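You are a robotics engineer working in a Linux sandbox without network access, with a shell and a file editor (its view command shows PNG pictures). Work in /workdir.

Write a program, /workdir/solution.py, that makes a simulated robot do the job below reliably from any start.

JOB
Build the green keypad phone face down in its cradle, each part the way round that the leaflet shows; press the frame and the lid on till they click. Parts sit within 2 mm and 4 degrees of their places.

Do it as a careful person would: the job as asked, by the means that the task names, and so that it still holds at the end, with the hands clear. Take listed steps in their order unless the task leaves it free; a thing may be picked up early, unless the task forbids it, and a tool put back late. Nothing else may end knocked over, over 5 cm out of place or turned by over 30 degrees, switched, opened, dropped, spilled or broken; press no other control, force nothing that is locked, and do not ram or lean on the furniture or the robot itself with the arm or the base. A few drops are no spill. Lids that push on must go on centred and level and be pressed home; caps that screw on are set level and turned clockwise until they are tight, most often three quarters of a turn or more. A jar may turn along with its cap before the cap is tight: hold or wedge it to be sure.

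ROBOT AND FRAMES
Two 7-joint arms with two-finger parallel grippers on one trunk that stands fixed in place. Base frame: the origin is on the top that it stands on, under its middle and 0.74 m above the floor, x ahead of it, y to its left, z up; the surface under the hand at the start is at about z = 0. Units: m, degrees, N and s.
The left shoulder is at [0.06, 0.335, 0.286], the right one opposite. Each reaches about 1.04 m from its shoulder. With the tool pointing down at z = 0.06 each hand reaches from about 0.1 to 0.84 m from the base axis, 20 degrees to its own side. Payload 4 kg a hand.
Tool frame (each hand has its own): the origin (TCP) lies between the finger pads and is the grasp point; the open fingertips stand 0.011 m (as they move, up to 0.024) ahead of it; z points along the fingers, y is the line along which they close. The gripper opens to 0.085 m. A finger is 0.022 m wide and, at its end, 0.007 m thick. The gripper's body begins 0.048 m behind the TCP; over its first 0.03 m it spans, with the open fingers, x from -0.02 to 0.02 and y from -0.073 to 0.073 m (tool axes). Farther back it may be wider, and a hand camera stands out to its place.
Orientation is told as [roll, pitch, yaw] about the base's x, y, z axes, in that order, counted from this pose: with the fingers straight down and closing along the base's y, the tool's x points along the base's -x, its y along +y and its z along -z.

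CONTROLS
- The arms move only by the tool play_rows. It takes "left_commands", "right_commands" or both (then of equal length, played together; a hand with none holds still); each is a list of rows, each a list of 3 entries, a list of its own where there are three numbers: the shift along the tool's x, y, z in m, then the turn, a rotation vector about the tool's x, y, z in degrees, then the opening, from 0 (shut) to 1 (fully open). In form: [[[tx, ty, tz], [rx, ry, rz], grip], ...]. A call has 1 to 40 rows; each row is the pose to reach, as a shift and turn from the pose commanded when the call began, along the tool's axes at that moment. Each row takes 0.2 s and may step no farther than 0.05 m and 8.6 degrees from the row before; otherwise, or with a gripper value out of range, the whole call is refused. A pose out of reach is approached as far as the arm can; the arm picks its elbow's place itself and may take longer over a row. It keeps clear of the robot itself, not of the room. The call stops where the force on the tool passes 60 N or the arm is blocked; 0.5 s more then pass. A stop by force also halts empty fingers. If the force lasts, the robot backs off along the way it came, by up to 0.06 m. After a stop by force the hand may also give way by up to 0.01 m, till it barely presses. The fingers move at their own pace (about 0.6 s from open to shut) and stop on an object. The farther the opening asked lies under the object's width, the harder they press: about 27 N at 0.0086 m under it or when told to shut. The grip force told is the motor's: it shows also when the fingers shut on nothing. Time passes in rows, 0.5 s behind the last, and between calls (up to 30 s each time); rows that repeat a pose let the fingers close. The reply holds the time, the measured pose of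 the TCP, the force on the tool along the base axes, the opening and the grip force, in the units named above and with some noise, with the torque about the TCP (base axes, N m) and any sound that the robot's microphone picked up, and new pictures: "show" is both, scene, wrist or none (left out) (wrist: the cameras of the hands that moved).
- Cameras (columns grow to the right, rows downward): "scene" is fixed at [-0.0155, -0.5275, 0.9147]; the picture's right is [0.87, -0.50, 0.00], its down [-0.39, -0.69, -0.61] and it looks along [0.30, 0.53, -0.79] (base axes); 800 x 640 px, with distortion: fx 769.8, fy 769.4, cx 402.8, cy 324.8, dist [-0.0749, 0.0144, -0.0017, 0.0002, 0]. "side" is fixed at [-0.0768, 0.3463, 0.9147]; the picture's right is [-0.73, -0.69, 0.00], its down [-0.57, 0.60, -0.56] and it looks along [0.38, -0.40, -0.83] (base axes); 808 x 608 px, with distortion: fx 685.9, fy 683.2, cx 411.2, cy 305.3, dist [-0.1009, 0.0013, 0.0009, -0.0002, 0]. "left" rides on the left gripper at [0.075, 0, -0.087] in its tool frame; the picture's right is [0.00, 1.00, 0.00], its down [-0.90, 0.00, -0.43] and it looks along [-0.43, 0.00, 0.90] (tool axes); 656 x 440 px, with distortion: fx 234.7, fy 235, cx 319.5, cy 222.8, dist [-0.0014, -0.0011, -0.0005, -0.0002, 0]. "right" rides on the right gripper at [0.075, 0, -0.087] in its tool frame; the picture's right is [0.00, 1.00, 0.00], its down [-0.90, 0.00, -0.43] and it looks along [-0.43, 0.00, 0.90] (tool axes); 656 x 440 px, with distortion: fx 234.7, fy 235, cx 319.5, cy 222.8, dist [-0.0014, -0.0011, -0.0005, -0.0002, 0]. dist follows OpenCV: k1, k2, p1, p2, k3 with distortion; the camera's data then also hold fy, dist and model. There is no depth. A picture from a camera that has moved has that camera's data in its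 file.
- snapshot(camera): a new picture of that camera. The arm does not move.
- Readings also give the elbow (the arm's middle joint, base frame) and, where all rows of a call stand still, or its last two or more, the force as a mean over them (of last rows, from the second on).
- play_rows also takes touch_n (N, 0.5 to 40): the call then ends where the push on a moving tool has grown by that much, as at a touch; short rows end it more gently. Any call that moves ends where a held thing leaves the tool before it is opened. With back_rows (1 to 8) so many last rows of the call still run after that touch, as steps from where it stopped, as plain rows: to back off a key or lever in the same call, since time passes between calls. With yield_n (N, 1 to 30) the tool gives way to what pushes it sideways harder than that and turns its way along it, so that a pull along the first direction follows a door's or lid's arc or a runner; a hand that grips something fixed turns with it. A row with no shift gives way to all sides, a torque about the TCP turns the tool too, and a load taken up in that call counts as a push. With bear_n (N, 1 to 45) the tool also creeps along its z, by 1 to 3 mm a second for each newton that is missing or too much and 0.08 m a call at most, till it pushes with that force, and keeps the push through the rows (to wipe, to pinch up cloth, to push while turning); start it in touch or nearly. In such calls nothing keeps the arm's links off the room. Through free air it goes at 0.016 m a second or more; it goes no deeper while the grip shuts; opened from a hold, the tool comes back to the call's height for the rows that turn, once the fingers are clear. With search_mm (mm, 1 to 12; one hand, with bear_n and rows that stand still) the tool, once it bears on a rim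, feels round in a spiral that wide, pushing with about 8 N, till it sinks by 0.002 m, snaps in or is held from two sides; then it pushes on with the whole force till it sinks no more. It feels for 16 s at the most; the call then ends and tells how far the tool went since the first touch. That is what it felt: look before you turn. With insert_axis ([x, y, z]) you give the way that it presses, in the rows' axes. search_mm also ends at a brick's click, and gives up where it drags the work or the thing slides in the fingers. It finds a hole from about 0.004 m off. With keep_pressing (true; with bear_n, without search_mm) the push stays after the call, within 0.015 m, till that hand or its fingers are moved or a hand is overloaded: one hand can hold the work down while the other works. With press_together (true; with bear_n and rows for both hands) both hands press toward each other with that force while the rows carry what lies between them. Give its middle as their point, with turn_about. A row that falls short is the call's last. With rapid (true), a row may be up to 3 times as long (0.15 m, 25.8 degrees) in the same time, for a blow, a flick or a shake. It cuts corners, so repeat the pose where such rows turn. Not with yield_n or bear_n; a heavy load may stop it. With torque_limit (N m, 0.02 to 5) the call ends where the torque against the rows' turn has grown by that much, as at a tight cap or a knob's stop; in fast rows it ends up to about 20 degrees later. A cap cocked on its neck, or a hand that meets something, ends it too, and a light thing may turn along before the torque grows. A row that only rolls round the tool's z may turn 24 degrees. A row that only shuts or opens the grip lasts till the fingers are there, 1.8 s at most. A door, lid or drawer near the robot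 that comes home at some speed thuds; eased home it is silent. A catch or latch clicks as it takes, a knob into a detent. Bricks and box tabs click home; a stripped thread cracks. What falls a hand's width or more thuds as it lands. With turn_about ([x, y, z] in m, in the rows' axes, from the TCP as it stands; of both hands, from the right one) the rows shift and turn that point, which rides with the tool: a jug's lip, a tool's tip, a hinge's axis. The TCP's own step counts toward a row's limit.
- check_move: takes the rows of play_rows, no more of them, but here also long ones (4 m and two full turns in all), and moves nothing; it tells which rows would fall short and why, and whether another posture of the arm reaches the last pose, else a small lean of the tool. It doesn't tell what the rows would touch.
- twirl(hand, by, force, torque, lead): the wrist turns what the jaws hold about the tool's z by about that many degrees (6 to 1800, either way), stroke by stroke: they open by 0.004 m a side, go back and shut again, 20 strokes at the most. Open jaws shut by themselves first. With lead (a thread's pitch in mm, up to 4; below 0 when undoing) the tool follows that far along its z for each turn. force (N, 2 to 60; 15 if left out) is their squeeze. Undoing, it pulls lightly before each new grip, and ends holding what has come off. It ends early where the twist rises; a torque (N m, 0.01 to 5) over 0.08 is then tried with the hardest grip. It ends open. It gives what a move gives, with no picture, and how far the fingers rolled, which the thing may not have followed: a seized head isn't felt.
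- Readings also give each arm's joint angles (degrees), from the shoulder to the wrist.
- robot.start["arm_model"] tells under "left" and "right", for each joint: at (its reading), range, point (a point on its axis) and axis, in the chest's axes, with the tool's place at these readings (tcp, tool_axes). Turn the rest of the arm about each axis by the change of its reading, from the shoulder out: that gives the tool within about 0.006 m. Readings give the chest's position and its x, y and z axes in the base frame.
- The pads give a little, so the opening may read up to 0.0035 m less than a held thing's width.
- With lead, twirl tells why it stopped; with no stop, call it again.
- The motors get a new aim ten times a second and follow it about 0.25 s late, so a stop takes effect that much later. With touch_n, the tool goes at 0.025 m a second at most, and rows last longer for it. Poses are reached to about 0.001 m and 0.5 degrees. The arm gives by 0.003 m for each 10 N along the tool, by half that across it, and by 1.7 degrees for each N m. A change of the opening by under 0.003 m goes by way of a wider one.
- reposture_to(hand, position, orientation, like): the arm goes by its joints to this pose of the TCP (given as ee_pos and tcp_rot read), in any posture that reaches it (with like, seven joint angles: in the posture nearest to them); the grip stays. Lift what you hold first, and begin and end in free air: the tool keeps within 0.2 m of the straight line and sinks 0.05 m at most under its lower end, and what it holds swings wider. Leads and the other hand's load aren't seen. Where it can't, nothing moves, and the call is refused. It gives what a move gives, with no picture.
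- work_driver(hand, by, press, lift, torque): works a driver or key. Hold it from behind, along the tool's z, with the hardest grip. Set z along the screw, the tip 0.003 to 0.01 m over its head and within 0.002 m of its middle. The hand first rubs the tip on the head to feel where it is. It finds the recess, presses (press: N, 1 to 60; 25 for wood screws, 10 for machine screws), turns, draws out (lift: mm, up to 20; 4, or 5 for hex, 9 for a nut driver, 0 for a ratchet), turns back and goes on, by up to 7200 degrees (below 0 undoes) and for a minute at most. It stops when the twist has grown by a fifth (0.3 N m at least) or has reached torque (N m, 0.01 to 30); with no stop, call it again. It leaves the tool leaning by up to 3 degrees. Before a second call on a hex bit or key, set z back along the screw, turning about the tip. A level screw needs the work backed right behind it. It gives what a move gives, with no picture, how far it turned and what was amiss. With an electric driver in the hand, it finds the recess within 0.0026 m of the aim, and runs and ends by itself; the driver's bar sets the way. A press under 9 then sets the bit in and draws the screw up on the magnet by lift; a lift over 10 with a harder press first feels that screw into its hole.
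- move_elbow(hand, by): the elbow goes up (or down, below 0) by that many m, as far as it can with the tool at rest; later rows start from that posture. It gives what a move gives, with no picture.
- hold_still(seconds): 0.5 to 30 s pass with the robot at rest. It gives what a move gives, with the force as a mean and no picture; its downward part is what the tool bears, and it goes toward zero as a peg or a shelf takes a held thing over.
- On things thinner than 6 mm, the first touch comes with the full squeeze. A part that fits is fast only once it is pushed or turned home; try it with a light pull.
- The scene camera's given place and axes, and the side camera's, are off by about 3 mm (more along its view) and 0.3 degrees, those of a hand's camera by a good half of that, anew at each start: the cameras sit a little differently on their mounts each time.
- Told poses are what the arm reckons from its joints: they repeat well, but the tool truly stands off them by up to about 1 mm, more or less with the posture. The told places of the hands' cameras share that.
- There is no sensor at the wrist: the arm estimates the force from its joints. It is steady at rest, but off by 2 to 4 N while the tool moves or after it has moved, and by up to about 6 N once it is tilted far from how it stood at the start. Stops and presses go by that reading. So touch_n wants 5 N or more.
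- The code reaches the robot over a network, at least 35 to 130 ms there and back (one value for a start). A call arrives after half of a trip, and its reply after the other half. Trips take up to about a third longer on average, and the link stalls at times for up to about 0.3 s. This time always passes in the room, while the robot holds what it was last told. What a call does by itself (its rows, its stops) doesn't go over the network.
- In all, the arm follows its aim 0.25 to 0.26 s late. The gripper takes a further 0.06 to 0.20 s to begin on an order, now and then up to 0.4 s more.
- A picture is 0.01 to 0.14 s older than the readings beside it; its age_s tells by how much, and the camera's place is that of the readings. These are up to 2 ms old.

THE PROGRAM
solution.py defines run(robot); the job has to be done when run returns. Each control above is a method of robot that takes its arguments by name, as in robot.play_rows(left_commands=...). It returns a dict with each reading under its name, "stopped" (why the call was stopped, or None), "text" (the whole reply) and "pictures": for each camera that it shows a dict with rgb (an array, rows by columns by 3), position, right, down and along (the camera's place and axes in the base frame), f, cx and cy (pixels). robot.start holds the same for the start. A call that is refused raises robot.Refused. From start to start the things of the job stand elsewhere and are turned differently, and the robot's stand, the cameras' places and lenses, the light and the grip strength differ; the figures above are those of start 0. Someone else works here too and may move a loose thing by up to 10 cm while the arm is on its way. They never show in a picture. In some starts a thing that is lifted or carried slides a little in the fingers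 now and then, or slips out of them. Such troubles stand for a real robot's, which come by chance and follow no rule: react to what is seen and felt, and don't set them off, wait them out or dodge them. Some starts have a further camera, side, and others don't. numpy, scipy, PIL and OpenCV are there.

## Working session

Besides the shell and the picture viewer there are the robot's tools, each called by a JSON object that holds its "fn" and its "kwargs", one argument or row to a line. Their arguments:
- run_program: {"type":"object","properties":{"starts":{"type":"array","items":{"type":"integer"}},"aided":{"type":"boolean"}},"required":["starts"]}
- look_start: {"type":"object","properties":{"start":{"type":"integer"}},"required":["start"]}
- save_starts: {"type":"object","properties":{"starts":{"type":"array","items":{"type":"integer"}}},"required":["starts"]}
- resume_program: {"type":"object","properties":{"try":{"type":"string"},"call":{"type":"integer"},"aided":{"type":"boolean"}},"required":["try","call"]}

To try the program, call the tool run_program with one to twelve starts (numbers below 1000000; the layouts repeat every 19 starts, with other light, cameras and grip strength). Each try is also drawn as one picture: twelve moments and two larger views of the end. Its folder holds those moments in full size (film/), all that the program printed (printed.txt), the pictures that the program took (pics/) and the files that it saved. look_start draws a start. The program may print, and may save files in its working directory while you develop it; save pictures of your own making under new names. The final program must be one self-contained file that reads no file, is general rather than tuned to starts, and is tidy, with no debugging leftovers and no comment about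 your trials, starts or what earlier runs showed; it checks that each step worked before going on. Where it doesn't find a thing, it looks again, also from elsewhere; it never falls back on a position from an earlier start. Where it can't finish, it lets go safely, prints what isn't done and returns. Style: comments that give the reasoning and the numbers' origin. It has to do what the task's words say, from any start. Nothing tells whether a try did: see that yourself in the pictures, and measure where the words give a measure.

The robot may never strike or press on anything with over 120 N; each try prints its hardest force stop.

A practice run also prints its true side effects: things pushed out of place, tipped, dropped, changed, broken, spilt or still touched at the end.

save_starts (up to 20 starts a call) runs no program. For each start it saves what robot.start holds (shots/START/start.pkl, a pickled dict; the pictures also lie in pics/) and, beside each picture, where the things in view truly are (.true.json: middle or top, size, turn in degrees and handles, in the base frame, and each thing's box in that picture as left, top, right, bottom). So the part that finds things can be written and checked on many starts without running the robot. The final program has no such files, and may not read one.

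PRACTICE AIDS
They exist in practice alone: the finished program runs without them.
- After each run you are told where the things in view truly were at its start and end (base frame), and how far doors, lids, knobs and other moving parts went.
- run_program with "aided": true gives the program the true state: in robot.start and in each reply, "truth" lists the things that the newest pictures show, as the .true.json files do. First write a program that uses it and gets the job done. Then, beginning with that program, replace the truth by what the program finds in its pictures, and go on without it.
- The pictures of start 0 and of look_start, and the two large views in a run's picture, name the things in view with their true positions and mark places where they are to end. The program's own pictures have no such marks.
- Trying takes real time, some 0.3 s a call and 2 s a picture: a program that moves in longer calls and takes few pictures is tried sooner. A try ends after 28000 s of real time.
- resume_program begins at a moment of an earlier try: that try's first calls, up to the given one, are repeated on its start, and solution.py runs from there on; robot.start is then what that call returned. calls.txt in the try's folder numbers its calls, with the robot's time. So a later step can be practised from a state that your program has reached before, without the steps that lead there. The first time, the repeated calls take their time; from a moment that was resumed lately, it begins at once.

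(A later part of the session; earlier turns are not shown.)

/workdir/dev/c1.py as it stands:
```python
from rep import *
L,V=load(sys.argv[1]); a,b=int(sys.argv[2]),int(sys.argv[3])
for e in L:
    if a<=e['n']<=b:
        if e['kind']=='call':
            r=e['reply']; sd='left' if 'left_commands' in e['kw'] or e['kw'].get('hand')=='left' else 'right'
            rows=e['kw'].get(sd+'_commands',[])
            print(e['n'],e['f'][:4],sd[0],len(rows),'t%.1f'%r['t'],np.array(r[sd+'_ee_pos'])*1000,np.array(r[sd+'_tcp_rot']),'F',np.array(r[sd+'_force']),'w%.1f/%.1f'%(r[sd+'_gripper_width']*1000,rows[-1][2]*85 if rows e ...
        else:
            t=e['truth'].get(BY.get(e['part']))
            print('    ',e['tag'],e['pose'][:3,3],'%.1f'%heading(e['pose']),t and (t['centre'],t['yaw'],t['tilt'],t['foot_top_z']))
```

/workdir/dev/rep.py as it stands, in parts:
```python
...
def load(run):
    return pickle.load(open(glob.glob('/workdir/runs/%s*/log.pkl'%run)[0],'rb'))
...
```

{"fn": "run_program", "kwargs": {
  "starts": [107,113,190,191,192,194,195,197],
  "aided": true
}}

```text
start 107: the program ran to its end; ended at 482 s after 351 calls; force stops 0; side effects: none; picture: runs/023_start107/film.png
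truly, at the start (base frame, m): front shell middle [0.267, 0.133, 0.019], turned -77.0 degrees; rubber keypad middle [0.145, 0.105, 0.017], turned -77.0 degrees; small display middle [0.165, 0.014, 0.017], turned -77.0 degrees; earpiece middle [0.166, -0.309, 0.017], turned -97.0 degrees; logic board middle [0.287, 0.041, 0.017], turned -77.0 degrees; round loudspeaker middle [0.211, -0.314, 0.018], turned -97.0 degrees; square camera middle [0.205, -0.37, 0.018], turned -97.0 degrees; vibration motor middle [0.16, -0.365, 0.018], turned -97.0 degrees; slim battery middle [0.193, -0.25, 0.018], turned -97.0 degrees; middle frame middle [0.123, -0.454, 0.01], turned -40.0 degrees; battery lid middle [0.284, -0.457, 0.009], turned -154.0 degrees; keypad phone leaflet middle [0.55, -0.222, 0.133], turned -99.0 degrees; rear parts board middle [0.266, -0.316, 0.008], turned -97.0 degrees; front parts board middle [0.233, 0.077, 0.008], turned -77.0 degrees; white phone screen middle [0.34, -0.815, 0.016], turned -90.0 degrees
truly, at the end (base frame, m): front shell middle [0.35, -0.12, 0.016], turned -90.0 degrees; rubber keypad middle [0.32, -0.12, 0.015], turned -90.0 degrees; small display middle [0.371, -0.12, 0.015], turned -90.0 degrees; earpiece middle [0.404, -0.12, 0.015], turned 92.0 degrees; logic board middle [0.35, -0.121, 0.019], turned -90.0 degrees; round loudspeaker middle [0.211, -0.314, 0.018], turned -97.0 degrees; square camera middle [0.205, -0.37, 0.018], turned -97.0 degrees; vibration motor middle [0.16, -0.365, 0.018], turned -97.0 degrees; slim battery middle [0.193, -0.25, 0.018], turned -97.0 degrees; middle frame middle [0.123, -0.454, 0.01], turned -40.0 degrees; battery lid middle [0.284, -0.457, 0.009], turned -154.0 degrees; rear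 parts board middle [0.266, -0.316, 0.008], turned -97.0 degrees; black rubber pad middle [0.14, -0.815, 0.018], turned -90.0 degrees; pink phone body middle [0.24, -0.815, 0.019], turned -90.0 degrees; phone parts board middle [0.24, -0.815, 0.008], turned -90.0 degrees; white phone screen middle [0.34, -0.815, 0.016], turned -90.0 degrees
Trying again: the left hand did not get to its pose (the arm fell short).
Trying again: the left hand did not get to its pose (the arm fell short).
Trying again: the left hand did not get to its pose (the arm fell short).
Trying again: the left hand did not get to its pose (the arm fell short).
Trying again: the left hand did not get to its pose (the arm fell short).
Trying again: the left hand did not get to its pose (the arm fell short).
Trying again: the left hand did not get to its pose (the arm fell short).
Trying again: the left hand did not get to its pose (the arm fell short).
Not done: the middle frame could not be put in. Not in place: middle frame, vibration motor, square camera, loudspeaker, battery, lid
calls 351 t 482.2

start 113: the program ran to its end; ended at 591 s after 490 calls; force stops 0; side effects: none; picture: runs/023_start113/film.png
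truly, at the start (base frame, m): front shell middle [0.268, 0.155, 0.019], turned -115.0 degrees; rubber keypad middle [0.154, 0.207, 0.017], turned -115.0 degrees; small display middle [0.115, 0.121, 0.017], turned -115.0 degrees; earpiece middle [0.215, -0.212, 0.017], turned -98.0 degrees; logic board middle [0.229, 0.07, 0.017], turned -115.0 degrees; round loudspeaker middle [0.26, -0.218, 0.018], turned -98.0 degrees; square camera middle [0.252, -0.274, 0.018], turned -98.0 degrees; vibration motor middle [0.208, -0.268, 0.018], turned -98.0 degrees; slim battery middle [0.243, -0.153, 0.018], turned -98.0 degrees; middle frame middle [0.091, -0.125, 0.006], turned -174.0 degrees; battery lid middle [0.372, -0.312, 0.012], turned 132.0 degrees; keypad phone leaflet middle [0.567, -0.053, 0.133], turned -91.0 degrees; front parts board middle [0.207, 0.131, 0.008], turned -115.0 degrees; rear parts board middle [0.315, -0.221, 0.008], turned -98.0 degrees
truly, at the end (base frame, m): front shell middle [0.3, -0.07, 0.016], turned -90.0 degrees; rubber keypad middle [0.27, -0.07, 0.015], turned -91.0 degrees; small display middle [0.321, -0.07, 0.015], turned -90.0 degrees; earpiece middle [0.354, -0.07, 0.015], turned -90.0 degrees; logic board middle [0.3, -0.07, 0.019], turned -90.0 degrees; round loudspeaker middle [0.326, -0.062, 0.026], turned -97.0 degrees; square camera middle [0.35, -0.07, 0.027], turned -90.0 degrees; vibration motor middle [0.326, -0.085, 0.026], turned -90.0 degrees; slim battery middle [0.278, -0.07, 0.027], turned -90.0 degrees; middle frame middle [0.3, -0.07, 0.022], turned -90.0 degrees; battery lid middle [0.3, -0.07, 0.028], turned -90.0 degrees; rear parts board middle [0.315, -0.221, 0.008], turned -98.0 degrees; keypad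 phone leaflet middle [0.567, -0.053, 0.133], turned -91.0 degrees; orange phone cover middle [0.3, 0.55, 0.031], turned -90.0 degrees; front parts board middle [0.207, 0.131, 0.008], turned -115.0 degrees; camera bracket middle [0.347, 0.55, 0.024], turned -90.0 degrees
The phone is built; the frame and the lid have clicked.
calls 490 t 591.1

start 190: the program ran to its end; ended at 792 s after 657 calls; force stops 0; side effects: none; picture: runs/023_start190/film.png
truly, at the start (base frame, m): front shell middle [0.342, 0.24, 0.019], turned -83.0 degrees; rubber keypad middle [0.218, 0.224, 0.017], turned -83.0 degrees; small display middle [0.23, 0.13, 0.017], turned -83.0 degrees; earpiece middle [0.262, -0.206, 0.017], turned -93.0 degrees; logic board middle [0.354, 0.146, 0.017], turned -83.0 degrees; round loudspeaker middle [0.307, -0.208, 0.018], turned -93.0 degrees; square camera middle [0.303, -0.264, 0.018], turned -93.0 degrees; vibration motor middle [0.259, -0.262, 0.018], turned -93.0 degrees; slim battery middle [0.286, -0.145, 0.018], turned -93.0 degrees; middle frame middle [0.179, -0.001, 0.006], turned -51.0 degrees; battery lid middle [0.428, -0.349, 0.009], turned -139.0 degrees; keypad phone leaflet middle [0.611, 0.026, 0.133], turned -90.0 degrees; rear parts board middle [0.362, -0.208, 0.008], turned -93.0 degrees; front parts board middle [0.303, 0.187, 0.008], turned -83.0 degrees; red scrap tray middle [0.31, 0.445, 0.011], turned -90.0 degrees
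truly, at the end (base frame, m): front shell middle [0.35, -0.02, 0.016], turned -90.0 degrees; rubber keypad middle [0.321, -0.02, 0.015], turned -90.0 degrees; small display middle [0.372, -0.02, 0.015], turned -90.0 degrees; earpiece middle [0.405, -0.02, 0.015], turned -90.0 degrees; logic board middle [0.35, -0.02, 0.019], turned -90.0 degrees; round loudspeaker middle [0.376, -0.012, 0.026], turned -94.0 degrees; square camera middle [0.401, -0.019, 0.027], turned -91.0 degrees; vibration motor middle [0.376, -0.035, 0.026], turned -89.0 degrees; slim battery middle [0.329, -0.02, 0.027], turned -90.0 degrees; middle frame middle [0.35, -0.02, 0.022], turned -90.0 degrees; battery lid middle [0.35, -0.02, 0.028], turned -90.0 degrees; rear parts board middle [0.362, -0.208, 0.008], turned -93.0 degrees; front parts board middle [0.303, 0.187, 0.008], turned -83.0 degrees; keypad phone leaflet middle [0.611, 0.026, 0.133], turned -90.0 degrees; red scrap tray middle [0.31, 0.445, 0.011], turned -90.0 degrees
Trying again: the part has slipped out of the fingers.
Trying again: the part has slipped out of the fingers.
Trying again: the part has slipped out of the fingers.
Trying again: the part has slipped out of the fingers.
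Trying again: the logic board has left the fingers.
The phone is built; the frame and the lid have clicked.
calls 657 t 791.6

start 191: the program ran to its end; ended at 585 s after 480 calls; force stops 0; side effects: none; picture: runs/023_start191/film.png
truly, at the start (base frame, m): front shell middle [0.314, 0.35, 0.019], turned -86.0 degrees; rubber keypad middle [0.189, 0.341, 0.017], turned -86.0 degrees; small display middle [0.196, 0.247, 0.017], turned -86.0 degrees; earpiece middle [0.263, -0.125, 0.017], turned -86.0 degrees; logic board middle [0.321, 0.256, 0.017], turned -86.0 degrees; round loudspeaker middle [0.308, -0.122, 0.018], turned -86.0 degrees; square camera middle [0.311, -0.178, 0.018], turned -86.0 degrees; vibration motor middle [0.267, -0.181, 0.018], turned -86.0 degrees; slim battery middle [0.278, -0.062, 0.018], turned -86.0 degrees; middle frame middle [0.413, -0.021, 0.014], turned 82.0 degrees; battery lid middle [0.115, -0.149, 0.004], turned 45.0 degrees; camera leaflet middle [0.609, 0.7, 0.133], turned -90.0 degrees; rear parts board middle [0.362, -0.114, 0.008], turned -86.0 degrees; red scrap tray middle [0.31, 0.545, 0.011], turned -90.0 degrees; camera bracket middle [0.397, 0.7, 0.024], turned -90.0 degrees; new twin camera middle [0.397, 0.7, 0.022], turned -90.0 degrees
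truly, at the end (base frame, m): front shell middle [0.35, 0.08, 0.016], turned -90.0 degrees; rubber keypad middle [0.321, 0.079, 0.015], turned -90.0 degrees; small display middle [0.372, 0.079, 0.015], turned -90.0 degrees; earpiece middle [0.405, 0.079, 0.015], turned -91.0 degrees; logic board middle [0.351, 0.08, 0.019], turned -90.0 degrees; round loudspeaker middle [0.376, 0.088, 0.026], turned -85.0 degrees; square camera middle [0.4, 0.079, 0.027], turned -90.0 degrees; vibration motor middle [0.376, 0.064, 0.026], turned -90.0 degrees; slim battery middle [0.329, 0.079, 0.027], turned -90.0 degrees; middle frame middle [0.35, 0.08, 0.022], turned -90.0 degrees; battery lid middle [0.35, 0.08, 0.028], turned -90.0 degrees; black rubber pad middle [0.14, -0.615, 0.018], turned -90.0 degrees; pink phone body middle [0.24, -0.615, 0.019], turned -90.0 degrees; phone parts board middle [0.24, -0.615, 0.008], turned -90.0 degrees; rear parts board middle [0.362, -0.114, 0.008], turned -86.0 degrees; front parts board middle [0.273, 0.3, 0.008], turned -86.0 degrees
The phone is built; the frame and the lid have clicked.
calls 480 t 584.7

start 192: the program ran to its end; ended at 615 s after 496 calls; force stops 0; side effects: none; picture: runs/023_start192/film.png
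truly, at the start (base frame, m): front shell middle [0.328, 0.336, 0.019], turned -69.0 degrees; rubber keypad middle [0.212, 0.291, 0.017], turned -69.0 degrees; small display middle [0.246, 0.203, 0.017], turned -69.0 degrees; earpiece middle [0.235, -0.17, 0.017], turned -71.0 degrees; logic board middle [0.362, 0.249, 0.017], turned -69.0 degrees; round loudspeaker middle [0.277, -0.156, 0.018], turned -71.0 degrees; square camera middle [0.295, -0.209, 0.018], turned -71.0 degrees; vibration motor middle [0.253, -0.223, 0.018], turned -71.0 degrees; slim battery middle [0.234, -0.105, 0.018], turned -71.0 degrees; middle frame middle [0.173, 0.051, 0.006], turned -94.0 degrees; battery lid middle [0.294, -0.302, 0.009], turned 164.0 degrees; keypad phone leaflet middle [0.618, 0.204, 0.133], turned -91.0 degrees; rear parts board middle [0.328, -0.135, 0.008], turned -71.0 degrees; front parts board middle [0.303, 0.276, 0.008], turned -69.0 degrees
truly, at the end (base frame, m): front shell middle [0.35, 0.08, 0.016], turned -90.0 degrees; rubber keypad middle [0.321, 0.08, 0.015], turned -90.0 degrees; small display middle [0.372, 0.079, 0.015], turned -90.0 degrees; earpiece middle [0.405, 0.079, 0.015], turned -89.0 degrees; logic board middle [0.351, 0.079, 0.019], turned -90.0 degrees; round loudspeaker middle [0.376, 0.087, 0.026], turned -72.0 degrees; square camera middle [0.401, 0.08, 0.027], turned -90.0 degrees; vibration motor middle [0.376, 0.064, 0.026], turned -91.0 degrees; slim battery middle [0.328, 0.08, 0.027], turned -91.0 degrees; middle frame middle [0.35, 0.08, 0.022], turned -90.0 degrees; battery lid middle [0.35, 0.08, 0.028], turned -90.0 degrees; black rubber pad middle [0.14, -0.615, 0.018], turned -90.0 degrees; pink phone body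 middle [0.24, -0.615, 0.019], turned -90.0 degrees; phone parts board middle [0.24, -0.615, 0.008], turned -90.0 degrees; front parts board middle [0.303, 0.276, 0.008], turned -69.0 degrees; rear parts board middle [0.328, -0.135, 0.008], turned -71.0 degrees
The phone is built; the frame and the lid have clicked.
calls 496 t 615.2

start 194: the program ran to its end; ended at 596 s after 495 calls; force stops 0; side effects: none; picture: runs/023_start194/film.png
truly, at the start (base frame, m): front shell middle [0.253, 0.177, 0.019], turned -66.0 degrees; rubber keypad middle [0.139, 0.125, 0.017], turned -66.0 degrees; small display middle [0.178, 0.04, 0.017], turned -66.0 degrees; earpiece middle [0.2, -0.259, 0.017], turned -90.0 degrees; logic board middle [0.292, 0.091, 0.017], turned -66.0 degrees; round loudspeaker middle [0.245, -0.259, 0.018], turned -90.0 degrees; square camera middle [0.245, -0.315, 0.018], turned -90.0 degrees; vibration motor middle [0.2, -0.315, 0.018], turned -90.0 degrees; slim battery middle [0.22, -0.197, 0.018], turned -90.0 degrees; middle frame middle [0.378, -0.213, 0.014], turned -81.0 degrees; battery lid middle [0.054, -0.152, 0.004], turned 167.0 degrees; keypad phone leaflet middle [0.572, -0.108, 0.133], turned -90.0 degrees; rear parts board middle [0.3, -0.255, 0.008], turned -90.0 degrees; front parts board middle [0.232, 0.115, 0.008], turned -66.0 degrees
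truly, at the end (base frame, m): front shell middle [0.3, -0.07, 0.016], turned -90.0 degrees; rubber keypad middle [0.271, -0.07, 0.015], turned -90.0 degrees; small display middle [0.322, -0.07, 0.015], turned -90.0 degrees; earpiece middle [0.355, -0.07, 0.015], turned -90.0 degrees; logic board middle [0.301, -0.071, 0.019], turned -90.0 degrees; round loudspeaker middle [0.326, -0.062, 0.026], turned -90.0 degrees; square camera middle [0.351, -0.07, 0.027], turned -90.0 degrees; vibration motor middle [0.326, -0.086, 0.026], turned -91.0 degrees; slim battery middle [0.278, -0.071, 0.027], turned -90.0 degrees; middle frame middle [0.3, -0.07, 0.022], turned -90.0 degrees; battery lid middle [0.3, -0.07, 0.028], turned -90.0 degrees; pink phone body middle [0.19, -0.765, 0.019], turned -90.0 degrees; black rubber pad middle [0.09, -0.765, 0.018], turned -90.0 degrees; phone parts board middle [0.19, -0.765, 0.008], turned -90.0 degrees; front parts board middle [0.232, 0.115, 0.008], turned -66.0 degrees; white phone screen middle [0.29, -0.765, 0.016], turned -90.0 degrees
The phone is built; the frame and the lid have clicked.
calls 495 t 596.0

start 195: the program ran to its end; ended at 641 s after 536 calls; force stops 0; side effects: none; picture: runs/023_start195/film.png
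truly, at the start (base frame, m): front shell middle [0.302, 0.251, 0.019], turned -75.0 degrees; rubber keypad middle [0.182, 0.218, 0.017], turned -75.0 degrees; small display middle [0.206, 0.128, 0.017], turned -75.0 degrees; earpiece middle [0.223, -0.184, 0.017], turned -93.0 degrees; logic board middle [0.327, 0.16, 0.017], turned -75.0 degrees; round loudspeaker middle [0.268, -0.186, 0.018], turned -93.0 degrees; square camera middle [0.265, -0.242, 0.018], turned -93.0 degrees; vibration motor middle [0.22, -0.24, 0.018], turned -93.0 degrees; slim battery middle [0.247, -0.123, 0.018], turned -93.0 degrees; middle frame middle [0.339, -0.149, 0.014], turned -175.0 degrees; battery lid middle [0.192, -0.332, 0.004], turned -91.0 degrees; keypad phone leaflet middle [0.613, -0.115, 0.133], turned -88.0 degrees; front parts board middle [0.271, 0.194, 0.008], turned -75.0 degrees; rear parts board middle [0.323, -0.186, 0.008], turned -93.0 degrees
truly, at the end (base frame, m): front shell middle [0.35, -0.02, 0.016], turned -90.0 degrees; rubber keypad middle [0.32, -0.021, 0.015], turned -90.0 degrees; small display middle [0.372, -0.021, 0.015], turned -90.0 degrees; earpiece middle [0.405, -0.021, 0.015], turned -91.0 degrees; logic board middle [0.351, -0.02, 0.019], turned -90.0 degrees; round loudspeaker middle [0.376, -0.013, 0.026], turned -96.0 degrees; square camera middle [0.401, -0.02, 0.027], turned -90.0 degrees; vibration motor middle [0.377, -0.036, 0.026], turned -90.0 degrees; slim battery middle [0.329, -0.02, 0.027], turned -90.0 degrees; middle frame middle [0.35, -0.02, 0.022], turned -90.0 degrees; battery lid middle [0.35, -0.02, 0.028], turned -90.0 degrees; black rubber pad middle [0.14, -0.715, 0.018], turned -90.0 degrees; pink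 phone body middle [0.24, -0.715, 0.019], turned -90.0 degrees; phone parts board middle [0.24, -0.715, 0.008], turned -90.0 degrees; rear parts board middle [0.323, -0.186, 0.008], turned -93.0 degrees; front parts board middle [0.271, 0.194, 0.008], turned -75.0 degrees
Trying again: the part has slipped out of the fingers.
Trying again: the part has slipped out of the fingers.
The phone is built; the frame and the lid have clicked.
calls 536 t 641.0

start 197: the program ran to its end; ended at 934 s after 693 calls; force stops 0; side effects: none; picture: runs/023_start197/film.png
truly, at the start (base frame, m): front shell middle [0.391, 0.248, 0.019], turned -114.0 degrees; rubber keypad middle [0.276, 0.298, 0.017], turned -114.0 degrees; small display middle [0.238, 0.212, 0.017], turned -114.0 degrees; earpiece middle [0.192, -0.23, 0.017], turned -76.0 degrees; logic board middle [0.353, 0.162, 0.017], turned -114.0 degrees; round loudspeaker middle [0.235, -0.219, 0.018], turned -76.0 degrees; square camera middle [0.249, -0.274, 0.018], turned -76.0 degrees; vibration motor middle [0.206, -0.285, 0.018], turned -76.0 degrees; slim battery middle [0.196, -0.165, 0.018], turned -76.0 degrees; middle frame middle [0.168, 0.01, 0.006], turned -68.0 degrees; battery lid middle [0.328, -0.344, 0.009], turned 49.0 degrees; keypad phone leaflet middle [0.596, -0.039, 0.133], turned -88.0 degrees; front parts board middle [0.33, 0.223, 0.008], turned -114.0 degrees; rear parts board middle [0.288, -0.202, 0.008], turned -76.0 degrees
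truly, at the end (base frame, m): front shell middle [0.35, 0.03, 0.016], turned -90.0 degrees; rubber keypad middle [0.32, 0.03, 0.015], turned -90.0 degrees; small display middle [0.372, 0.03, 0.015], turned -90.0 degrees; earpiece middle [0.405, 0.031, 0.015], turned -89.0 degrees; logic board middle [0.35, 0.031, 0.019], turned -90.0 degrees; round loudspeaker middle [0.376, 0.038, 0.026], turned -76.0 degrees; square camera middle [0.4, 0.031, 0.027], turned -90.0 degrees; vibration motor middle [0.377, 0.015, 0.026], turned -90.0 degrees; slim battery middle [0.328, 0.03, 0.027], turned -90.0 degrees; middle frame middle [0.35, 0.03, 0.022], turned -90.0 degrees; battery lid middle [0.35, 0.03, 0.028], turned -90.0 degrees; front parts board middle [0.33, 0.223, 0.008], turned -114.0 degrees; camera rest middle [0.3, 0.79, 0.008], turned -90.0 degrees; rear parts board middle [0.288, -0.202, 0.008], turned -76.0 degrees; orange phone cover middle [0.35, 0.65, 0.031], turned -90.0 degrees; keypad phone leaflet middle [0.596, -0.039, 0.133], turned -88.0 degrees
Trying again: the earpiece is not to be found.
The phone is built; the frame and the lid have clicked.
calls 693 t 934.1
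```

```bash
cd /workdir; python dev/rep.py 023_start107 frame | cut -c1-170 | head -30;  python dev/rep.py 023_start197 earpiece | cut -c1-170 | head -50
```

```text
== 023_start107
25 l survey   frame 0.15 0.00 [-0.2 0.5 3.0 0.0 0.0 2.0] z 0-20 t4
250 l trouble  frame 0.00 0.00 [135.2 -41.8 64.8 -3.5 179.9 -0.2] z 0-20 t4
254 l trouble  frame 0.00 0.00 [135.6 -40.0 94.1 3.5 -179.7 0.8] z 0-20 t4
258 l trouble  frame 0.00 0.00 [136.5 -38.8 114.8 3.5 -179.4 1.3] z 0-20 t4
287 r survey   frame 0.14 0.00 [3.9 -2.6 8.0 0.0 0.0 2.0] z 0-20 t4
297 l trouble  frame 0.00 0.00 [135.7 -41.3 63.6 -3.3 180.0 0.0] z 0-20 t4
301 l trouble  frame 0.00 0.00 [136.8 -39.8 93.7 3.3 -179.7 0.5] z 0-20 t4
305 l trouble  frame 0.00 0.00 [138.0 -38.6 113.9 3.3 -179.4 0.8] z 0-20 t4
333 r survey   frame 0.12 0.00 [9.0 -8.1 15.0 0.0 0.0 2.0] z 0-20 t4
343 l trouble  frame 0.00 0.00 [149.1 -49.7 73.2 3.5 -179.9 -0.2] z 0-20 t4
347 l trouble  frame 0.00 0.00 [150.2 -48.1 99.2 3.4 -179.6 0.5] z 0-20 t4
== 023_start197
21 l survey  rpiece 0.21 0.00 [0.0 -0.8 0.0 0.0 0.0 -6.5] z 15-18 t0
62 l measure rpiece 0.42 0.79 [-1.4 0.0 0.4 -0.0 0.1 -0.0] z 15-18 t0
62 l measure rpiece 0.37 0.42 [7.1 -1.0 -6.8 0.0 0.0 -87.0] z 15-18 t0
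67 l measure rpiece 0.30 0.42 [-1.8 -1.2 -1.3 0.0 -0.0 -52.9] z 15-18 t0
73 l measure rpiece 0.38 0.33 [2.6 -7.9 11.2 -0.0 -0.0 -66.6] z 15-18 t0
73 l measure rpiece 0.29 0.39 [4.9 -5.8 -10.0 -0.0 -0.0 71.2] z 15-18 t0
99 r survey  rpiece 0.22 0.00 [-6.5 -13.3 -15.0 0.0 0.0 -6.5] z 15-18 t0
108 l measure rpiece 0.52 0.37 [10.3 4.6 -18.2 0.0 -0.0 -12.3] z 15-18 t0
108 l measure rpiece 0.40 0.43 [-58.0 -49.4 -12.0 -0.0 -0.0 -63.9] z 15-18 t0
110 l outline rpiece 24.80 3.20 [-43.8 0.4 -7.0 0.0 0.0 -6.5] z 15-18 t0
112 l survey  rpiece 0.26 0.00 [-64.0 -38.7 -15.0 0.0 0.0 -14.0] z 15-18 t0
116 l measure rpiece 0.48 0.35 [-56.3 -42.9 -4.0 -0.0 0.0 3.1] z 15-18 t0
116 l measure rpiece 0.28 0.78 [3.0 1.1 -3.8 -0.0 -0.2 -1.2] z 15-18 t0
122 l measure rpiece 0.60 0.34 [11.7 0.9 12.0 -0.0 -0.0 8.7] z 15-18 t0
122 l measure rpiece 0.28 0.44 [-62.7 -47.1 -8.2 -0.0 -0.0 25.2] z 15-18 t0
126 l measure rpiece 0.46 0.31 [-55.0 -41.8 -2.3 -0.0 0.0 0.8] z 15-18 t0
126 l measure rpiece 0.43 0.00 [-106.5 6.5 1.0 0.0 0.0 -57.3] z 15-18 t0
128 l survey  rpiece 0.27 0.00 [-381.0 239.8 -15.0 0.0 0.0 46.0] z 15-18 t0
132 l measure rpiece 0.34 0.30 [368.6 -237.3 -0.0 0.0 -0.0 39.3] z 15-18 t0
132 l measure rpiece 0.40 0.00 [392.7 -315.3 -11.0 0.0 0.0 53.5] z 15-18 t0
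156 r survey  rpiece 0.26 0.00 [-352.6 228.9 7.0 0.0 0.0 61.0] z 15-18 t0
161 r measure rpiece 0.37 0.26 [360.4 -230.6 -0.9 -0.0 -0.0 51.8] z 15-18 t0
161 r measure rpiece 0.37 0.34 [-283.6 206.1 12.8 -0.0 0.0 -21.9] z 15-18 t0
163 r survey  rpiece 0.29 0.00 [-46.7 -52.0 7.0 0.0 0.0 -51.5] z 15-18 t0
167 r measure rpiece 0.61 0.23 [228.3 -257.5 -2.6 -0.0 -0.0 -1.1] z 15-18 t0
167 r measure rpiece 0.42 0.00 [193.5 -134.1 -11.0 0.0 0.0 -59.0] z 15-18 t0
169 r survey  rpiece 0.29 0.00 [-46.7 -52.0 7.0 0.0 0.0 -51.5] z 15-18 t0
175 r measure rpiece 0.64 0.23 [-75.4 -109.1 -0.2 -0.0 0.0 -35.0] z 15-18 t0
175 r measure rpiece 0.28 0.39 [51.6 48.5 3.1 0.0 -0.0 85.6] z 15-18 t0
198 l survey  rpiece 0.25 0.00 [-48.6 -52.8 7.0 0.0 0.0 -36.5] z 15-18 t0
203 l measure rpiece 0.41 0.43 [-53.4 -48.7 1.4 -0.0 -0.0 -56.2] z 15-18 t0
203 l measure rpiece 0.31 0.48 [-47.6 -52.1 12.8 0.0 -0.0 -20.4] z 15-18 t0
208 l measure rpiece 0.54 0.13 [-48.2 -49.4 3.5 0.0 0.0 -5.4] z 15-18 t0
208 l measure rpiece 0.39 0.38 [-12.9 -4.7 -14.0 0.0 0.0 72.8] z 15-18 t0
210 l survey  rpiece 0.25 0.00 [-8.9 13.3 -15.0 0.0 0.0 -66.5] z 15-18 t0
214 l measure rpiece 0.63 0.15 [-11.8 13.4 -11.3 -0.0 -0.0 -46.5] z 15-18 t0
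214 l measure rpiece 0.43 0.00 [-78.4 4.5 -7.0 0.0 0.0 16.0] z 15-18 t0
218 l survey  rpiece 0.32 0.00 [62.6 31.3 -15.0 0.0 0.0 -6.5] z 15-18 t0
223 l measure rpiece 0.72 0.12 [91.9 -168.0 -15.7 0.0 0.0 5.1] z 15-18 t0
223 l measure rpiece 0.41 0.32 [157.0 -248.9 -2.9 -0.0 0.0 -51.7] z 15-18 t0
225 l trouble rpiece 0.00 0.00 [177.3 -184.5 41.0 -0.2 -179.8 0.2] z 15-18 t0
250 r survey  rpiece 0.19 0.00 [1.9 5.2 7.0 0.0 0.0 -6.5] z 15-18 t0
261 l measure rpiece 0.40 0.77 [-0.9 0.3 -0.4 0.0 -0.0 -0.5] z 15-18 t0
265 l last    rpiece 0.00 0.72 [-0.0 0.4 -0.5 -0.0 -0.1 -0.1] z 15-18 t0
267 l ground  rpiece -6.90 0.00 [-0.0 0.4 -0.5 -0.0 -0.1 -0.1] z 15-18 t0
274 l closed  rpiece 9.10 25.00 [0.1 0.5 -1.4 -0.0 -0.1 0.1] z 16-19 t1
276 l held    rpiece 0.00 1.00 [0.7 0.3 0.6 0.2 -0.2 -0.0] z 39-43 t1 in tool [0.1 -0.0 23.4]
280 l held    rpiece 0.00 0.95 [1.0 -0.3 0.9 0.2 -0.1 -0.2] z 27-30 t1 in tool [0.5 -0.1 22.9]
282 l held    rpiece 0.00 0.91 [0.9 0.3 0.5 0.0 -0.0 -0.4] z 20-23 t1 in tool [0.7 -0.0 22.7]
```

```bash
cd /workdir; python dev/rep.py 023_start190 closed held trouble | cut -c1-170 | head -60;  python dev/rep.py 023_start195 closed trouble | cut -c1-170 | head -50
```

```text
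== 023_start190
33 l closed   shell 54.00 5.90 [1.0 -0.8 0.6 1.2 -0.6 0.0] z 15-24 t1
35 l held     shell 0.00 0.30 [7.2 5.4 25.1 1.0 -0.0 -0.6] z 15-24 t0 in tool [5.5 -6.0 20.6]
36 l trouble  shell 0.00 0.00 [1.8 -2.1 45.5 -178.5 1.1 -1.1] z 15-24 t0
72 r closed   shell 54.00 6.70 [1.1 -0.1 0.2 0.5 -0.4 -0.3] z 15-24 t1
74 r held     shell 0.00 0.97 [1.1 -0.2 0.4 -0.6 -0.8 -0.3] z 39-48 t1 in tool [0.6 0.1 20.0]
76 r held     shell 0.00 0.88 [1.0 -0.6 2.2 0.6 0.5 0.0] z 23-34 t1 in tool [0.6 0.0 20.0]
78 r held     shell 0.00 0.85 [0.9 -0.8 1.5 -0.2 -0.1 0.2] z 17-27 t1 in tool [0.7 0.1 19.8]
122 l closed  rpiece 9.20 7.40 [-0.9 0.3 -0.4 0.0 -0.0 -0.1] z 15-18 t0
124 l held    rpiece 0.00 1.00 [-1.0 0.1 -0.3 -0.2 -0.1 -0.1] z 39-42 t0 in tool [-0.2 0.1 24.2]
126 l held    rpiece 0.00 1.00 [-1.2 -0.2 -0.3 0.1 -0.3 -0.3] z 28-31 t0 in tool [0.0 0.1 23.8]
128 l held    rpiece 0.00 0.75 [-2.0 0.6 0.4 -0.2 -0.1 -0.3] z 20-23 t0 in tool [0.2 0.1 23.5]
160 l closed  isplay 40.00 7.10 [1.0 -1.4 0.2 -0.7 -0.1 0.2] z 15-20 t2
162 l held    isplay 0.00 0.93 [0.5 -0.2 0.7 2.0 0.0 0.6] z 38-43 t2 in tool [-0.5 -0.2 22.3]
163 l trouble isplay 0.00 0.00 [1.0 -0.7 33.5 178.2 -0.3 0.5] z 14-17 t0
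217 r closed  keypad 43.90 6.70 [0.7 0.4 -0.1 -0.1 -0.3 0.2] z 15-19 t1
219 r held    keypad 0.00 1.00 [0.9 -0.1 0.6 -1.4 -0.2 -0.0] z 38-43 t1 in tool [0.3 0.0 22.1]
220 r trouble keypad 0.00 0.00 [29.5 -131.2 51.2 -179.2 7.2 -0.0] z 8-21 t12
264 l closed  keypad 43.90 6.80 [1.3 -1.6 4.7 0.5 -11.8 -0.3] z 8-21 t11
266 l held    keypad 0.00 1.00 [0.7 -1.0 5.2 1.7 -11.2 -0.3] z 38-51 t11 in tool [0.2 -0.1 21.8]
269 l held    keypad 0.00 0.91 [0.7 -0.4 0.5 0.0 -0.1 -0.5] z 26-30 t0 in tool [0.2 -0.1 21.9]
273 l held    keypad 0.00 1.00 [1.1 -1.2 0.6 0.0 0.3 -0.5] z 18-22 t0 in tool [0.2 -0.1 21.8]
306 l closed   board 25.90 7.10 [0.5 -0.9 -0.8 0.4 -0.2 -0.1] z 15-20 t0
308 l held     board 0.00 0.99 [0.5 0.2 -0.5 0.6 -0.0 -0.1] z 39-44 t0 in tool [-9.9 -0.1 26.3]
309 l trouble  board 0.00 0.00 [0.3 -55.8 57.3 179.4 -0.5 0.9] z 0-21 t20
352 r closed   board 25.90 6.40 [-0.1 -1.4 7.7 -19.7 0.1 0.0] z 0-21 t20
354 r held     board 0.00 0.98 [0.1 -1.4 7.8 -19.8 0.1 -0.2] z 39-60 t20 in tool [-9.9 0.0 26.2]
355 r trouble  board 0.00 0.00 [9.9 -1.9 40.3 -179.4 0.6 -0.9] z 17-22 t0
417 l closed   frame 54.00 7.10 [0.9 -0.6 -0.0 -0.3 -0.2 0.3] z 0-12 t0
419 l held     frame 0.00 0.93 [0.6 -1.2 0.1 -0.4 0.0 0.2] z 39-51 t0 in tool [-0.3 -0.0 22.0]
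421 l held     frame 0.00 0.94 [0.1 -0.3 -0.3 0.1 -0.5 -0.3] z 31-43 t0 in tool [-0.6 -0.0 22.2]
423 l held     frame 0.00 0.90 [0.8 -0.7 0.1 0.2 -0.7 -0.2] z 24-37 t0 in tool [-0.6 -0.0 22.1]
457 l closed   motor 7.20 21.60 [-0.3 -0.4 -0.2 0.0 -0.3 -0.5] z 15-21 t1
459 l held     motor 0.00 1.00 [0.4 -0.5 -0.1 -0.2 -0.9 -0.1] z 39-45 t1 in tool [-0.4 -0.0 26.9]
463 l held     motor 0.00 1.00 [0.4 -1.1 -0.6 -0.0 -0.4 -0.0] z 36-42 t1 in tool [-0.7 -0.0 27.3]
465 l held     motor 0.00 1.00 [0.3 -0.9 0.2 -0.0 0.0 -0.0] z 29-36 t1 in tool [-0.6 -0.0 26.9]
498 l closed  camera 11.20 6.20 [-0.1 -0.9 -0.3 -0.0 0.2 0.2] z 15-22 t2
500 l held    camera 0.00 0.47 [-1.0 2.4 -0.1 -0.2 0.3 0.0] z 38-45 t2 in tool [-0.7 -2.9 26.7]
504 l held    camera 0.00 0.00 [11.0 -4.0 -0.2 0.2 -0.3 0.6] z 36-43 t2 in tool [9.7 3.5 26.7]
506 l held    camera 0.00 0.00 [10.5 -4.0 0.2 0.2 -0.3 0.6] z 29-36 t2 in tool [9.7 3.5 26.7]
543 l closed  peaker 20.00 6.80 [0.4 -0.9 -0.0 -0.1 -0.3 0.0] z 15-21 t2
545 l held    peaker 0.00 1.00 [0.5 -1.0 -0.7 -0.1 -0.6 0.1] z 39-45 t2 in tool [-0.1 -0.1 26.4]
547 l held    peaker 0.00 1.00 [0.9 -0.3 -0.2 0.2 -0.4 0.1] z 37-43 t2 in tool [-0.2 -0.1 26.4]
549 l held    peaker 0.00 1.00 [1.2 -1.3 0.4 0.4 -0.2 0.1] z 29-36 t2 in tool [-0.2 -0.2 26.4]
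581 l closed  attery 38.00 5.90 [-0.0 -0.9 0.2 -2.4 -0.8 -0.1] z 15-22 t0
583 l held    attery 0.00 0.94 [-0.2 -0.4 -0.1 -1.2 -0.8 -0.2] z 40-46 t0 in tool [0.1 -0.2 24.8]
585 l held    attery 0.00 0.91 [-1.0 -0.3 1.1 0.1 3.3 0.6] z 36-43 t1 in tool [-0.7 -0.4 24.2]
587 l held    attery 0.00 0.94 [0.3 -1.1 2.4 0.3 -3.6 -0.3] z 27-37 t3 in tool [0.3 -0.3 24.4]
627 r closed  lid 54.00 6.10 [-0.1 -0.3 4.0 2.9 3.2 -0.4] z 0-19 t5
629 r held    lid 0.00 0.97 [0.0 0.3 4.9 3.9 3.2 -0.4] z 38-57 t5 in tool [0.1 -0.1 23.1]
631 r held    lid 0.00 0.98 [0.3 -0.5 0.7 0.1 -0.5 0.1] z 40-50 t1 in tool [0.1 -0.1 23.1]
633 r held    lid 0.00 0.98 [0.9 -0.5 -0.3 0.2 -0.5 -0.0] z 34-44 t1 in tool [0.1 -0.1 23.1]
== 023_start195
39 l closed   shell 54.00 14.80 [0.9 0.7 0.3 0.9 -0.6 -0.1] z 15-24 t0
85 l closed  rpiece 8.90 31.70 [-0.1 0.6 -0.8 -0.0 0.1 -0.7] z 16-19 t0
129 r closed  isplay 40.00 14.70 [0.9 0.6 -0.3 -0.3 -0.3 0.2] z 15-19 t1
165 r closed  keypad 44.00 15.10 [1.5 -0.7 0.1 -0.3 -0.1 0.2] z 15-19 t1
201 r closed   board 25.90 18.40 [0.6 -0.0 -0.5 0.1 -0.3 0.0] z 15-20 t0
242 r closed   frame 54.00 18.50 [1.8 0.6 0.6 1.2 -1.0 0.3] z 8-20 t0
287 l closed   motor 7.30 37.70 [0.3 0.3 0.3 -0.0 -0.2 -0.2] z 15-22 t1
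327 l closed  camera 10.80 19.80 [0.2 -0.4 -0.0 -0.0 0.3 -0.5] z 15-22 t1
363 l closed  peaker 20.00 15.10 [0.8 -0.3 0.3 0.0 -0.3 -0.0] z 15-21 t2
366 l trouble peaker 0.00 0.00 [-75.5 -130.0 55.0 0.2 -179.6 -0.6] z 8-14 t0
404 r closed  peaker 20.00 16.10 [1.1 -0.2 -0.0 0.0 -0.4 -0.0] z 8-14 t0
440 r closed  attery 38.10 15.10 [0.4 -0.1 0.9 -1.7 -0.6 0.1] z 15-22 t0
488 l trouble lid 0.00 0.00 [16.2 1.1 19.3 -179.7 -0.6 -0.5] z 0-9 t0
506 l closed  lid 54.00 16.30 [1.2 0.1 0.7 0.2 -0.0 -0.0] z 0-9 t0
```

```bash
cd /workdir; python dev/c1.py 023_start190 31 38 | cut -c1-200; python dev/c1.py 023_start190 158 164| cut -c1-200;  python dev/c1.py 023_start190 304 310| cut -c1-200; python dev/c1.py 023_start190 351 362| cut -c1-200; python dev/c1.py 023_start195 478 490| cut -c1-200
```

```text
31 play l 5 t54.0 [343.0 239.0 36.6] [-1.5 0.7 -172.7] F [1.4 1.1 -1.0] w62.5/62.0 0.0  
32 play l 2 t55.2 [343.0 239.0 36.6] [-1.5 0.7 -172.7] F [1.1 1.2 -1.0] w55.3/55.2 0.1  
33 play l 2 t56.3 [343.0 239.0 36.5] [-1.5 0.7 -172.7] F [1.2 1.1 -0.9] w54.0/51.0 5.9  
     closed [343.1 239.3 15.6] 7.0 ([0.342, 0.24, 0.019], -83.0, 1, [0.015, 0.024])
34 play l 5 t57.9 [342.5 239.1 60.5] [-1.5 0.8 -172.7] F [-0.5 0.7 -0.4] w51.1/51.0 0.1  
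     held [347.4 246.3 40.1] 7.4 ([0.341, 0.24, 0.019], -82.0, 0, [0.015, 0.024])
36 play l 9 t58.8 [343.1 238.2 60.5] [-1.5 0.7 -172.7] F [-0.8 -0.3 0.6] w51.1/51.0 0.1 stopped in row 2 (left hand): the held thing left the tool;  
     trouble [343.1 238.2 60.5] -172.7 ([0.341, 0.24, 0.019], -82.0, 0, [0.015, 0.024])
37 play l 2 t59.9 [342.8 238.2 60.5] [-1.5 0.7 -172.7] F [-0.4 -0.1 0.8] w57.2/57.1 0.0  
38 play l 1 t60.6 [342.8 238.2 60.5] [-1.5 0.7 -172.7] F [-0.3 -0.1 0.6] w57.2/57.1 0.0  
158 play l 4 t212.5 [231.2 130.3 37.9] [0.6 0.4 -172.8] F [-0.5 0.2 -0.6] w48.1/47.8 0.1  
159 play l 2 t213.6 [231.2 130.2 37.8] [0.2 0.1 -172.8] F [-0.5 0.2 -0.7] w40.9/41.0 0.0  
160 play l 2 t214.6 [231.2 130.2 37.7] [0.2 0.1 -172.8] F [-0.1 0.2 -0.7] w40.0/36.8 7.1  
     closed [231.1 129.7 15.2] 7.2 ([0.23, 0.131, 0.017], -83.0, 2, [0.015, 0.02])
161 play l 5 t216.1 [231.0 129.8 61.0] [0.2 0.1 -172.7] F [0.6 0.5 -0.8] w40.0/36.8 7.1  
     held [230.5 129.9 38.7] 7.6 ([0.23, 0.13, 0.04], -83.0, 2, [0.038, 0.043])
163 play l 8 t218.8 [373.0 -20.7 47.5] [1.8 0.3 179.8] F [-0.6 0.8 0.1] w36.7/36.8 0.0 stopped in row 8 (left hand): the held thing left the tool;  
     trouble [373.0 -20.7 47.5] 179.8 ([0.372, -0.02, 0.015], -90.0, 0, [0.014, 0.017])
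164 play l 2 t220.0 [373.0 -20.7 47.4] [1.8 0.3 179.8] F [-0.7 0.9 0.3] w42.8/42.7 0.0  
304 play l 4 t386.6 [364.6 147.3 40.5] [-0.4 0.0 -173.1] F [-0.7 1.3 -1.3] w33.7/33.8 0.1  
305 play l 2 t387.8 [364.6 147.4 40.5] [0.0 0.3 -173.1] F [-1.5 1.9 -2.3] w26.8/27.0 0.1  
306 play l 2 t389.2 [364.7 147.3 40.7] [0.0 0.3 -173.1] F [-1.3 1.6 -1.6] w25.9/22.8 7.1  
     closed [354.6 146.1 14.2] 6.9 ([0.354, 0.147, 0.017], -83.0, 0, [0.015, 0.02])
307 play l 5 t390.8 [364.2 147.3 64.8] [0.0 0.3 -173.1] F [0.1 1.1 -0.9] w25.9/22.8 6.3  
     held [354.5 146.2 38.5] 6.9 ([0.354, 0.146, 0.041], -83.0, 0, [0.039, 0.044])
309 play l 7 t393.4 [359.3 -21.8 57.3] [0.6 0.6 179.7] F [-0.8 -0.1 -0.4] w22.9/22.8 0.1 stopped in row 7 (left hand): the held thing left the tool;  
     trouble [359.3 -21.8 57.3] 179.7 ([0.359, 0.034, 0.011], -90.0, 20, [0.0, 0.021])
310 play l 2 t394.5 [359.4 -21.8 57.2] [0.6 0.6 179.7] F [-0.9 0.0 -0.3] w28.8/28.9 0.0  
351 play r 2 t447.2 [369.9 41.5 32.8] [19.7 0.1 179.9] F [2.2 1.9 1.4] w27.2/27.0 0.1  
352 play r 2 t448.3 [369.9 41.5 32.7] [19.7 0.2 179.9] F [2.1 1.7 1.5] w25.9/22.8 6.4  
     closed [359.9 32.6 7.7] 0.1 ([0.36, 0.034, 0.011], -90.0, 20, [0.0, 0.021])
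353 play r 8 t450.5 [369.9 41.4 71.5] [19.7 0.2 179.9] F [2.8 1.0 -1.4] w25.9/22.8 6.8  
     held [360.1 32.6 46.8] -0.1 ([0.36, 0.034, 0.049], -90.0, 20, [0.039, 0.06])
355 play r 4 t452.5 [359.9 -21.9 57.3] [-0.6 0.6 179.6] F [1.9 -0.2 0.6] w22.9/22.8 0.1  
     trouble [359.9 -21.9 57.3] 179.6 ([0.35, -0.02, 0.019], -90.0, 0, [0.017, 0.022])
356 play r 2 t453.6 [359.9 -21.9 57.3] [-0.6 0.6 179.6] F [2.1 -0.5 0.8] w28.8/28.9 0.1  
357 play r 1 t454.4 [359.6 -22.0 61.8] [-0.6 0.6 179.6] F [2.1 0.4 0.8] w28.8/28.9 0.0  
358 play r 15 t458.0 [337.9 -480.1 125.7] [-9.7 -0.2 -90.1] F [1.9 0.9 0.8] w85.1/85.0 0.0  
359 play r 2 t458.9 [338.4 -479.3 125.4] [-9.8 -0.4 -90.2] F [1.9 0.7 0.5] w85.1/85.0 0.0  
360 play r 2 t459.9 [340.2 -480.0 125.5] [-10.2 0.0 -90.2] F [0.9 1.0 -0.6] w85.1/85.0 0.1  
362 play r 4 t461.4 [339.8 -349.8 127.0] [-10.2 -0.1 -89.8] F [0.6 -0.4 0.9] w85.1/85.0 0.0  
478 play l 2 t575.2 [214.2 -280.8 62.1] [0.0 -0.2 176.1] F [-0.1 -0.8 -2.5] w85.3/85.0 0.2  
479 play l 2 t576.2 [214.5 -280.0 61.3] [0.1 0.3 176.1] F [0.6 -0.7 -1.7] w85.3/85.0 0.0  
481 play l 2 t577.3 [210.8 -328.8 60.4] [-0.1 0.3 176.0] F [1.0 -1.0 -1.3] w85.3/85.0 0.1  
     measure [192.0 -331.5 -0.5] -1.4 ([0.192, -0.332, 0.004], -91.0, 0, [0.0, 0.009])
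483 play l 1 t578.2 [207.8 -332.0 57.7] [-0.5 0.0 178.5] F [0.6 -0.3 -0.9] w85.3/85.0 0.0  
484 play l 3 t579.4 [207.7 -331.9 32.8] [-0.5 0.0 178.5] F [-0.2 -1.0 -0.8] w62.4/62.0 0.0  
     last [191.7 -331.7 -0.6] -1.2 ([0.192, -0.332, 0.004], -91.0, 0, [0.0, 0.009])
486 play l 1 t580.3 [207.7 -332.0 33.1] [-0.5 0.0 178.5] F [0.2 -1.0 -0.9] w62.4/62.0 0.0  
487 play l 19 t584.0 [207.8 -333.5 20.9] [0.0 0.1 178.5] F [-0.7 -1.0 -0.2] w54.0/62.0 5.0 stopped in row 16 (left hand): the force on the tool changed 
     ground [191.7 -331.7 -0.6] -1.2 ([0.192, -0.333, 0.005], -92.0, 0, [0.0, 0.009])
488 play l 4 t584.8 [208.2 -332.5 19.3] [-0.3 0.3 178.4] F [-0.1 -1.1 -0.8] w62.4/62.0 0.0 stopped in row 2 (left hand): the held thing left the tool;  
     trouble [208.2 -332.5 19.3] 178.4 ([0.192, -0.333, 0.004], -92.0, 0, [0.0, 0.009])
489 play l 2 t586.0 [208.5 -332.4 19.1] [-0.3 0.3 178.5] F [0.0 -1.0 -0.7] w68.3/68.4 0.1  
490 play l 4 t587.4 [208.3 -332.4 54.6] [-0.3 0.3 178.5] F [-0.1 -0.9 -2.4] w68.3/68.4 0.1  
```

```bash
cd /workdir; python dev/c1.py 023_start107 243 254 | cut -c1-200; python - <<'E'
import sys; sys.path.insert(0,'dev')
from rep import *
L,V=load('023_start107')
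for e in L:
    if e['kind']=='call' and 244<=e['n']<=249: print(e['n'],e['reply']['left_joint angles'],e['reply']['left_elbow'],e['reply']['text'][:0])
e=[e for e in L if e['kind']=='call' and e['n']==247][0]; print(e['reply']['text'][:600])
E
```

```text
243 play r 2 t304.0 [151.9 -720.7 199.2] [0.0 -0.3 102.8] F [-1.2 -1.3 -1.9] w85.3/85.0 0.0  
244 play r 2 t304.9 [149.7 -719.8 200.3] [0.0 0.3 103.3] F [-0.6 -1.4 -1.1] w85.3/85.0 0.1  
245 move r 0 t306.6 [149.8 -720.1 200.5] [0.1 0.3 103.3] F [-1.0 -0.3 -0.7] w85.3/-1.0 0.2  
246 play l 18 t311.9 [379.9 95.8 198.6] [0.1 0.1 -102.9] F [2.4 2.9 0.9] w85.3/85.0 0.1  
247 play l 18 t316.0 [320.0 31.2 116.8] [-0.3 -0.1 130.8] F [3.0 0.7 0.0] w85.3/85.0 0.0  
248 play l 18 t320.2 [309.0 -148.5 65.6] [0.1 -0.3 52.2] F [2.1 1.4 0.4] w85.3/85.0 0.1  
249 play l 14 t323.6 [241.8 -377.2 64.6] [-0.1 -0.1 52.2] F [2.3 1.8 -0.2] w85.3/85.0 0.0  
250 play l 2 t324.6 [241.9 -377.3 64.8] [-0.1 -0.1 52.2] F [2.4 1.8 -0.3] w85.3/85.0 0.0  
     trouble [241.9 -377.3 64.8] 52.2 ([0.123, -0.454, 0.01], -40.0, 4, [0.0, 0.02])
251 play l 2 t325.5 [241.9 -377.2 64.8] [-0.1 -0.1 52.2] F [2.3 1.5 0.0] w85.3/85.0 0.1  
252 play l 1 t326.3 [241.9 -377.2 64.8] [-0.1 -0.1 52.2] F [2.4 1.9 0.2] w85.3/85.0 0.2  
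253 play l 18 t327.5 [240.9 -376.0 95.0] [-0.6 0.4 52.2] F [1.3 1.2 -0.5] w85.3/85.0 0.1  
254 play l 2 t328.4 [240.8 -375.8 94.1] [-0.5 0.3 52.2] F [1.0 1.3 0.2] w85.3/85.0 0.1  
     trouble [240.8 -375.8 94.1] 52.2 ([0.123, -0.454, 0.01], -40.0, 4, [0.0, 0.02])
244 [-59.5, 19.7, 23.8, 105.3, -9.5, 56.8, 10.2] [0.1278, 0.4571, 0.681] 
245 [-59.5, 19.7, 23.8, 105.3, -9.5, 56.8, 10.2] [0.1278, 0.4571, 0.681] 
246 [39.3, 18.7, 4.1, 105.3, -1.4, 55.9, -111.7] [0.1679, 0.2479, 0.684] 
247 [28.9, 29.9, -28.1, 111.2, 20.2, 43.9, -19.4] [0.2441, 0.2351, 0.6522] 
248 [39.9, 53.9, -42.5, 83.6, 40.0, 58.5, 35.8] [0.324, 0.1188, 0.5371] 
249 [75.4, 83.3, -38.9, 1.2, 39.0, 95.7, 51.7] [0.172, -0.072, 0.3391] 
t: 316.0
left_ee_pos: [0.32, 0.0312, 0.1168]
left_tcp_rot: [-0.3, -0.1, 130.8]
left_force: [3.0, 0.7, 0.0]
left_moment: [-0.15, 0.46, -0.01]
left_gripper_width: 0.0853
left_finger_force: 0.0
left_joint angles: [28.9, 29.9, -28.1, 111.2, 20.2, 43.9, -19.4]
left_elbow: [0.2441, 0.2351, 0.6522]
right_ee_pos: [0.1498, -0.7199, 0.2003]
right_tcp_rot: [0.1, 0.2, 103.3]
right_force: [-0.3, 0.2, -1.2]
right_moment: [-0.08, -0.09, 0.2]
right_gripper_width: 0.0853
right_finger_force: 0.0
right_joint angles: [-71.4, 18.9, 7.6, 104.8, -2.9, 56.2, 3.5]
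right_elbow: [0.099, -0.462, 0.684]
left joints allow 
```

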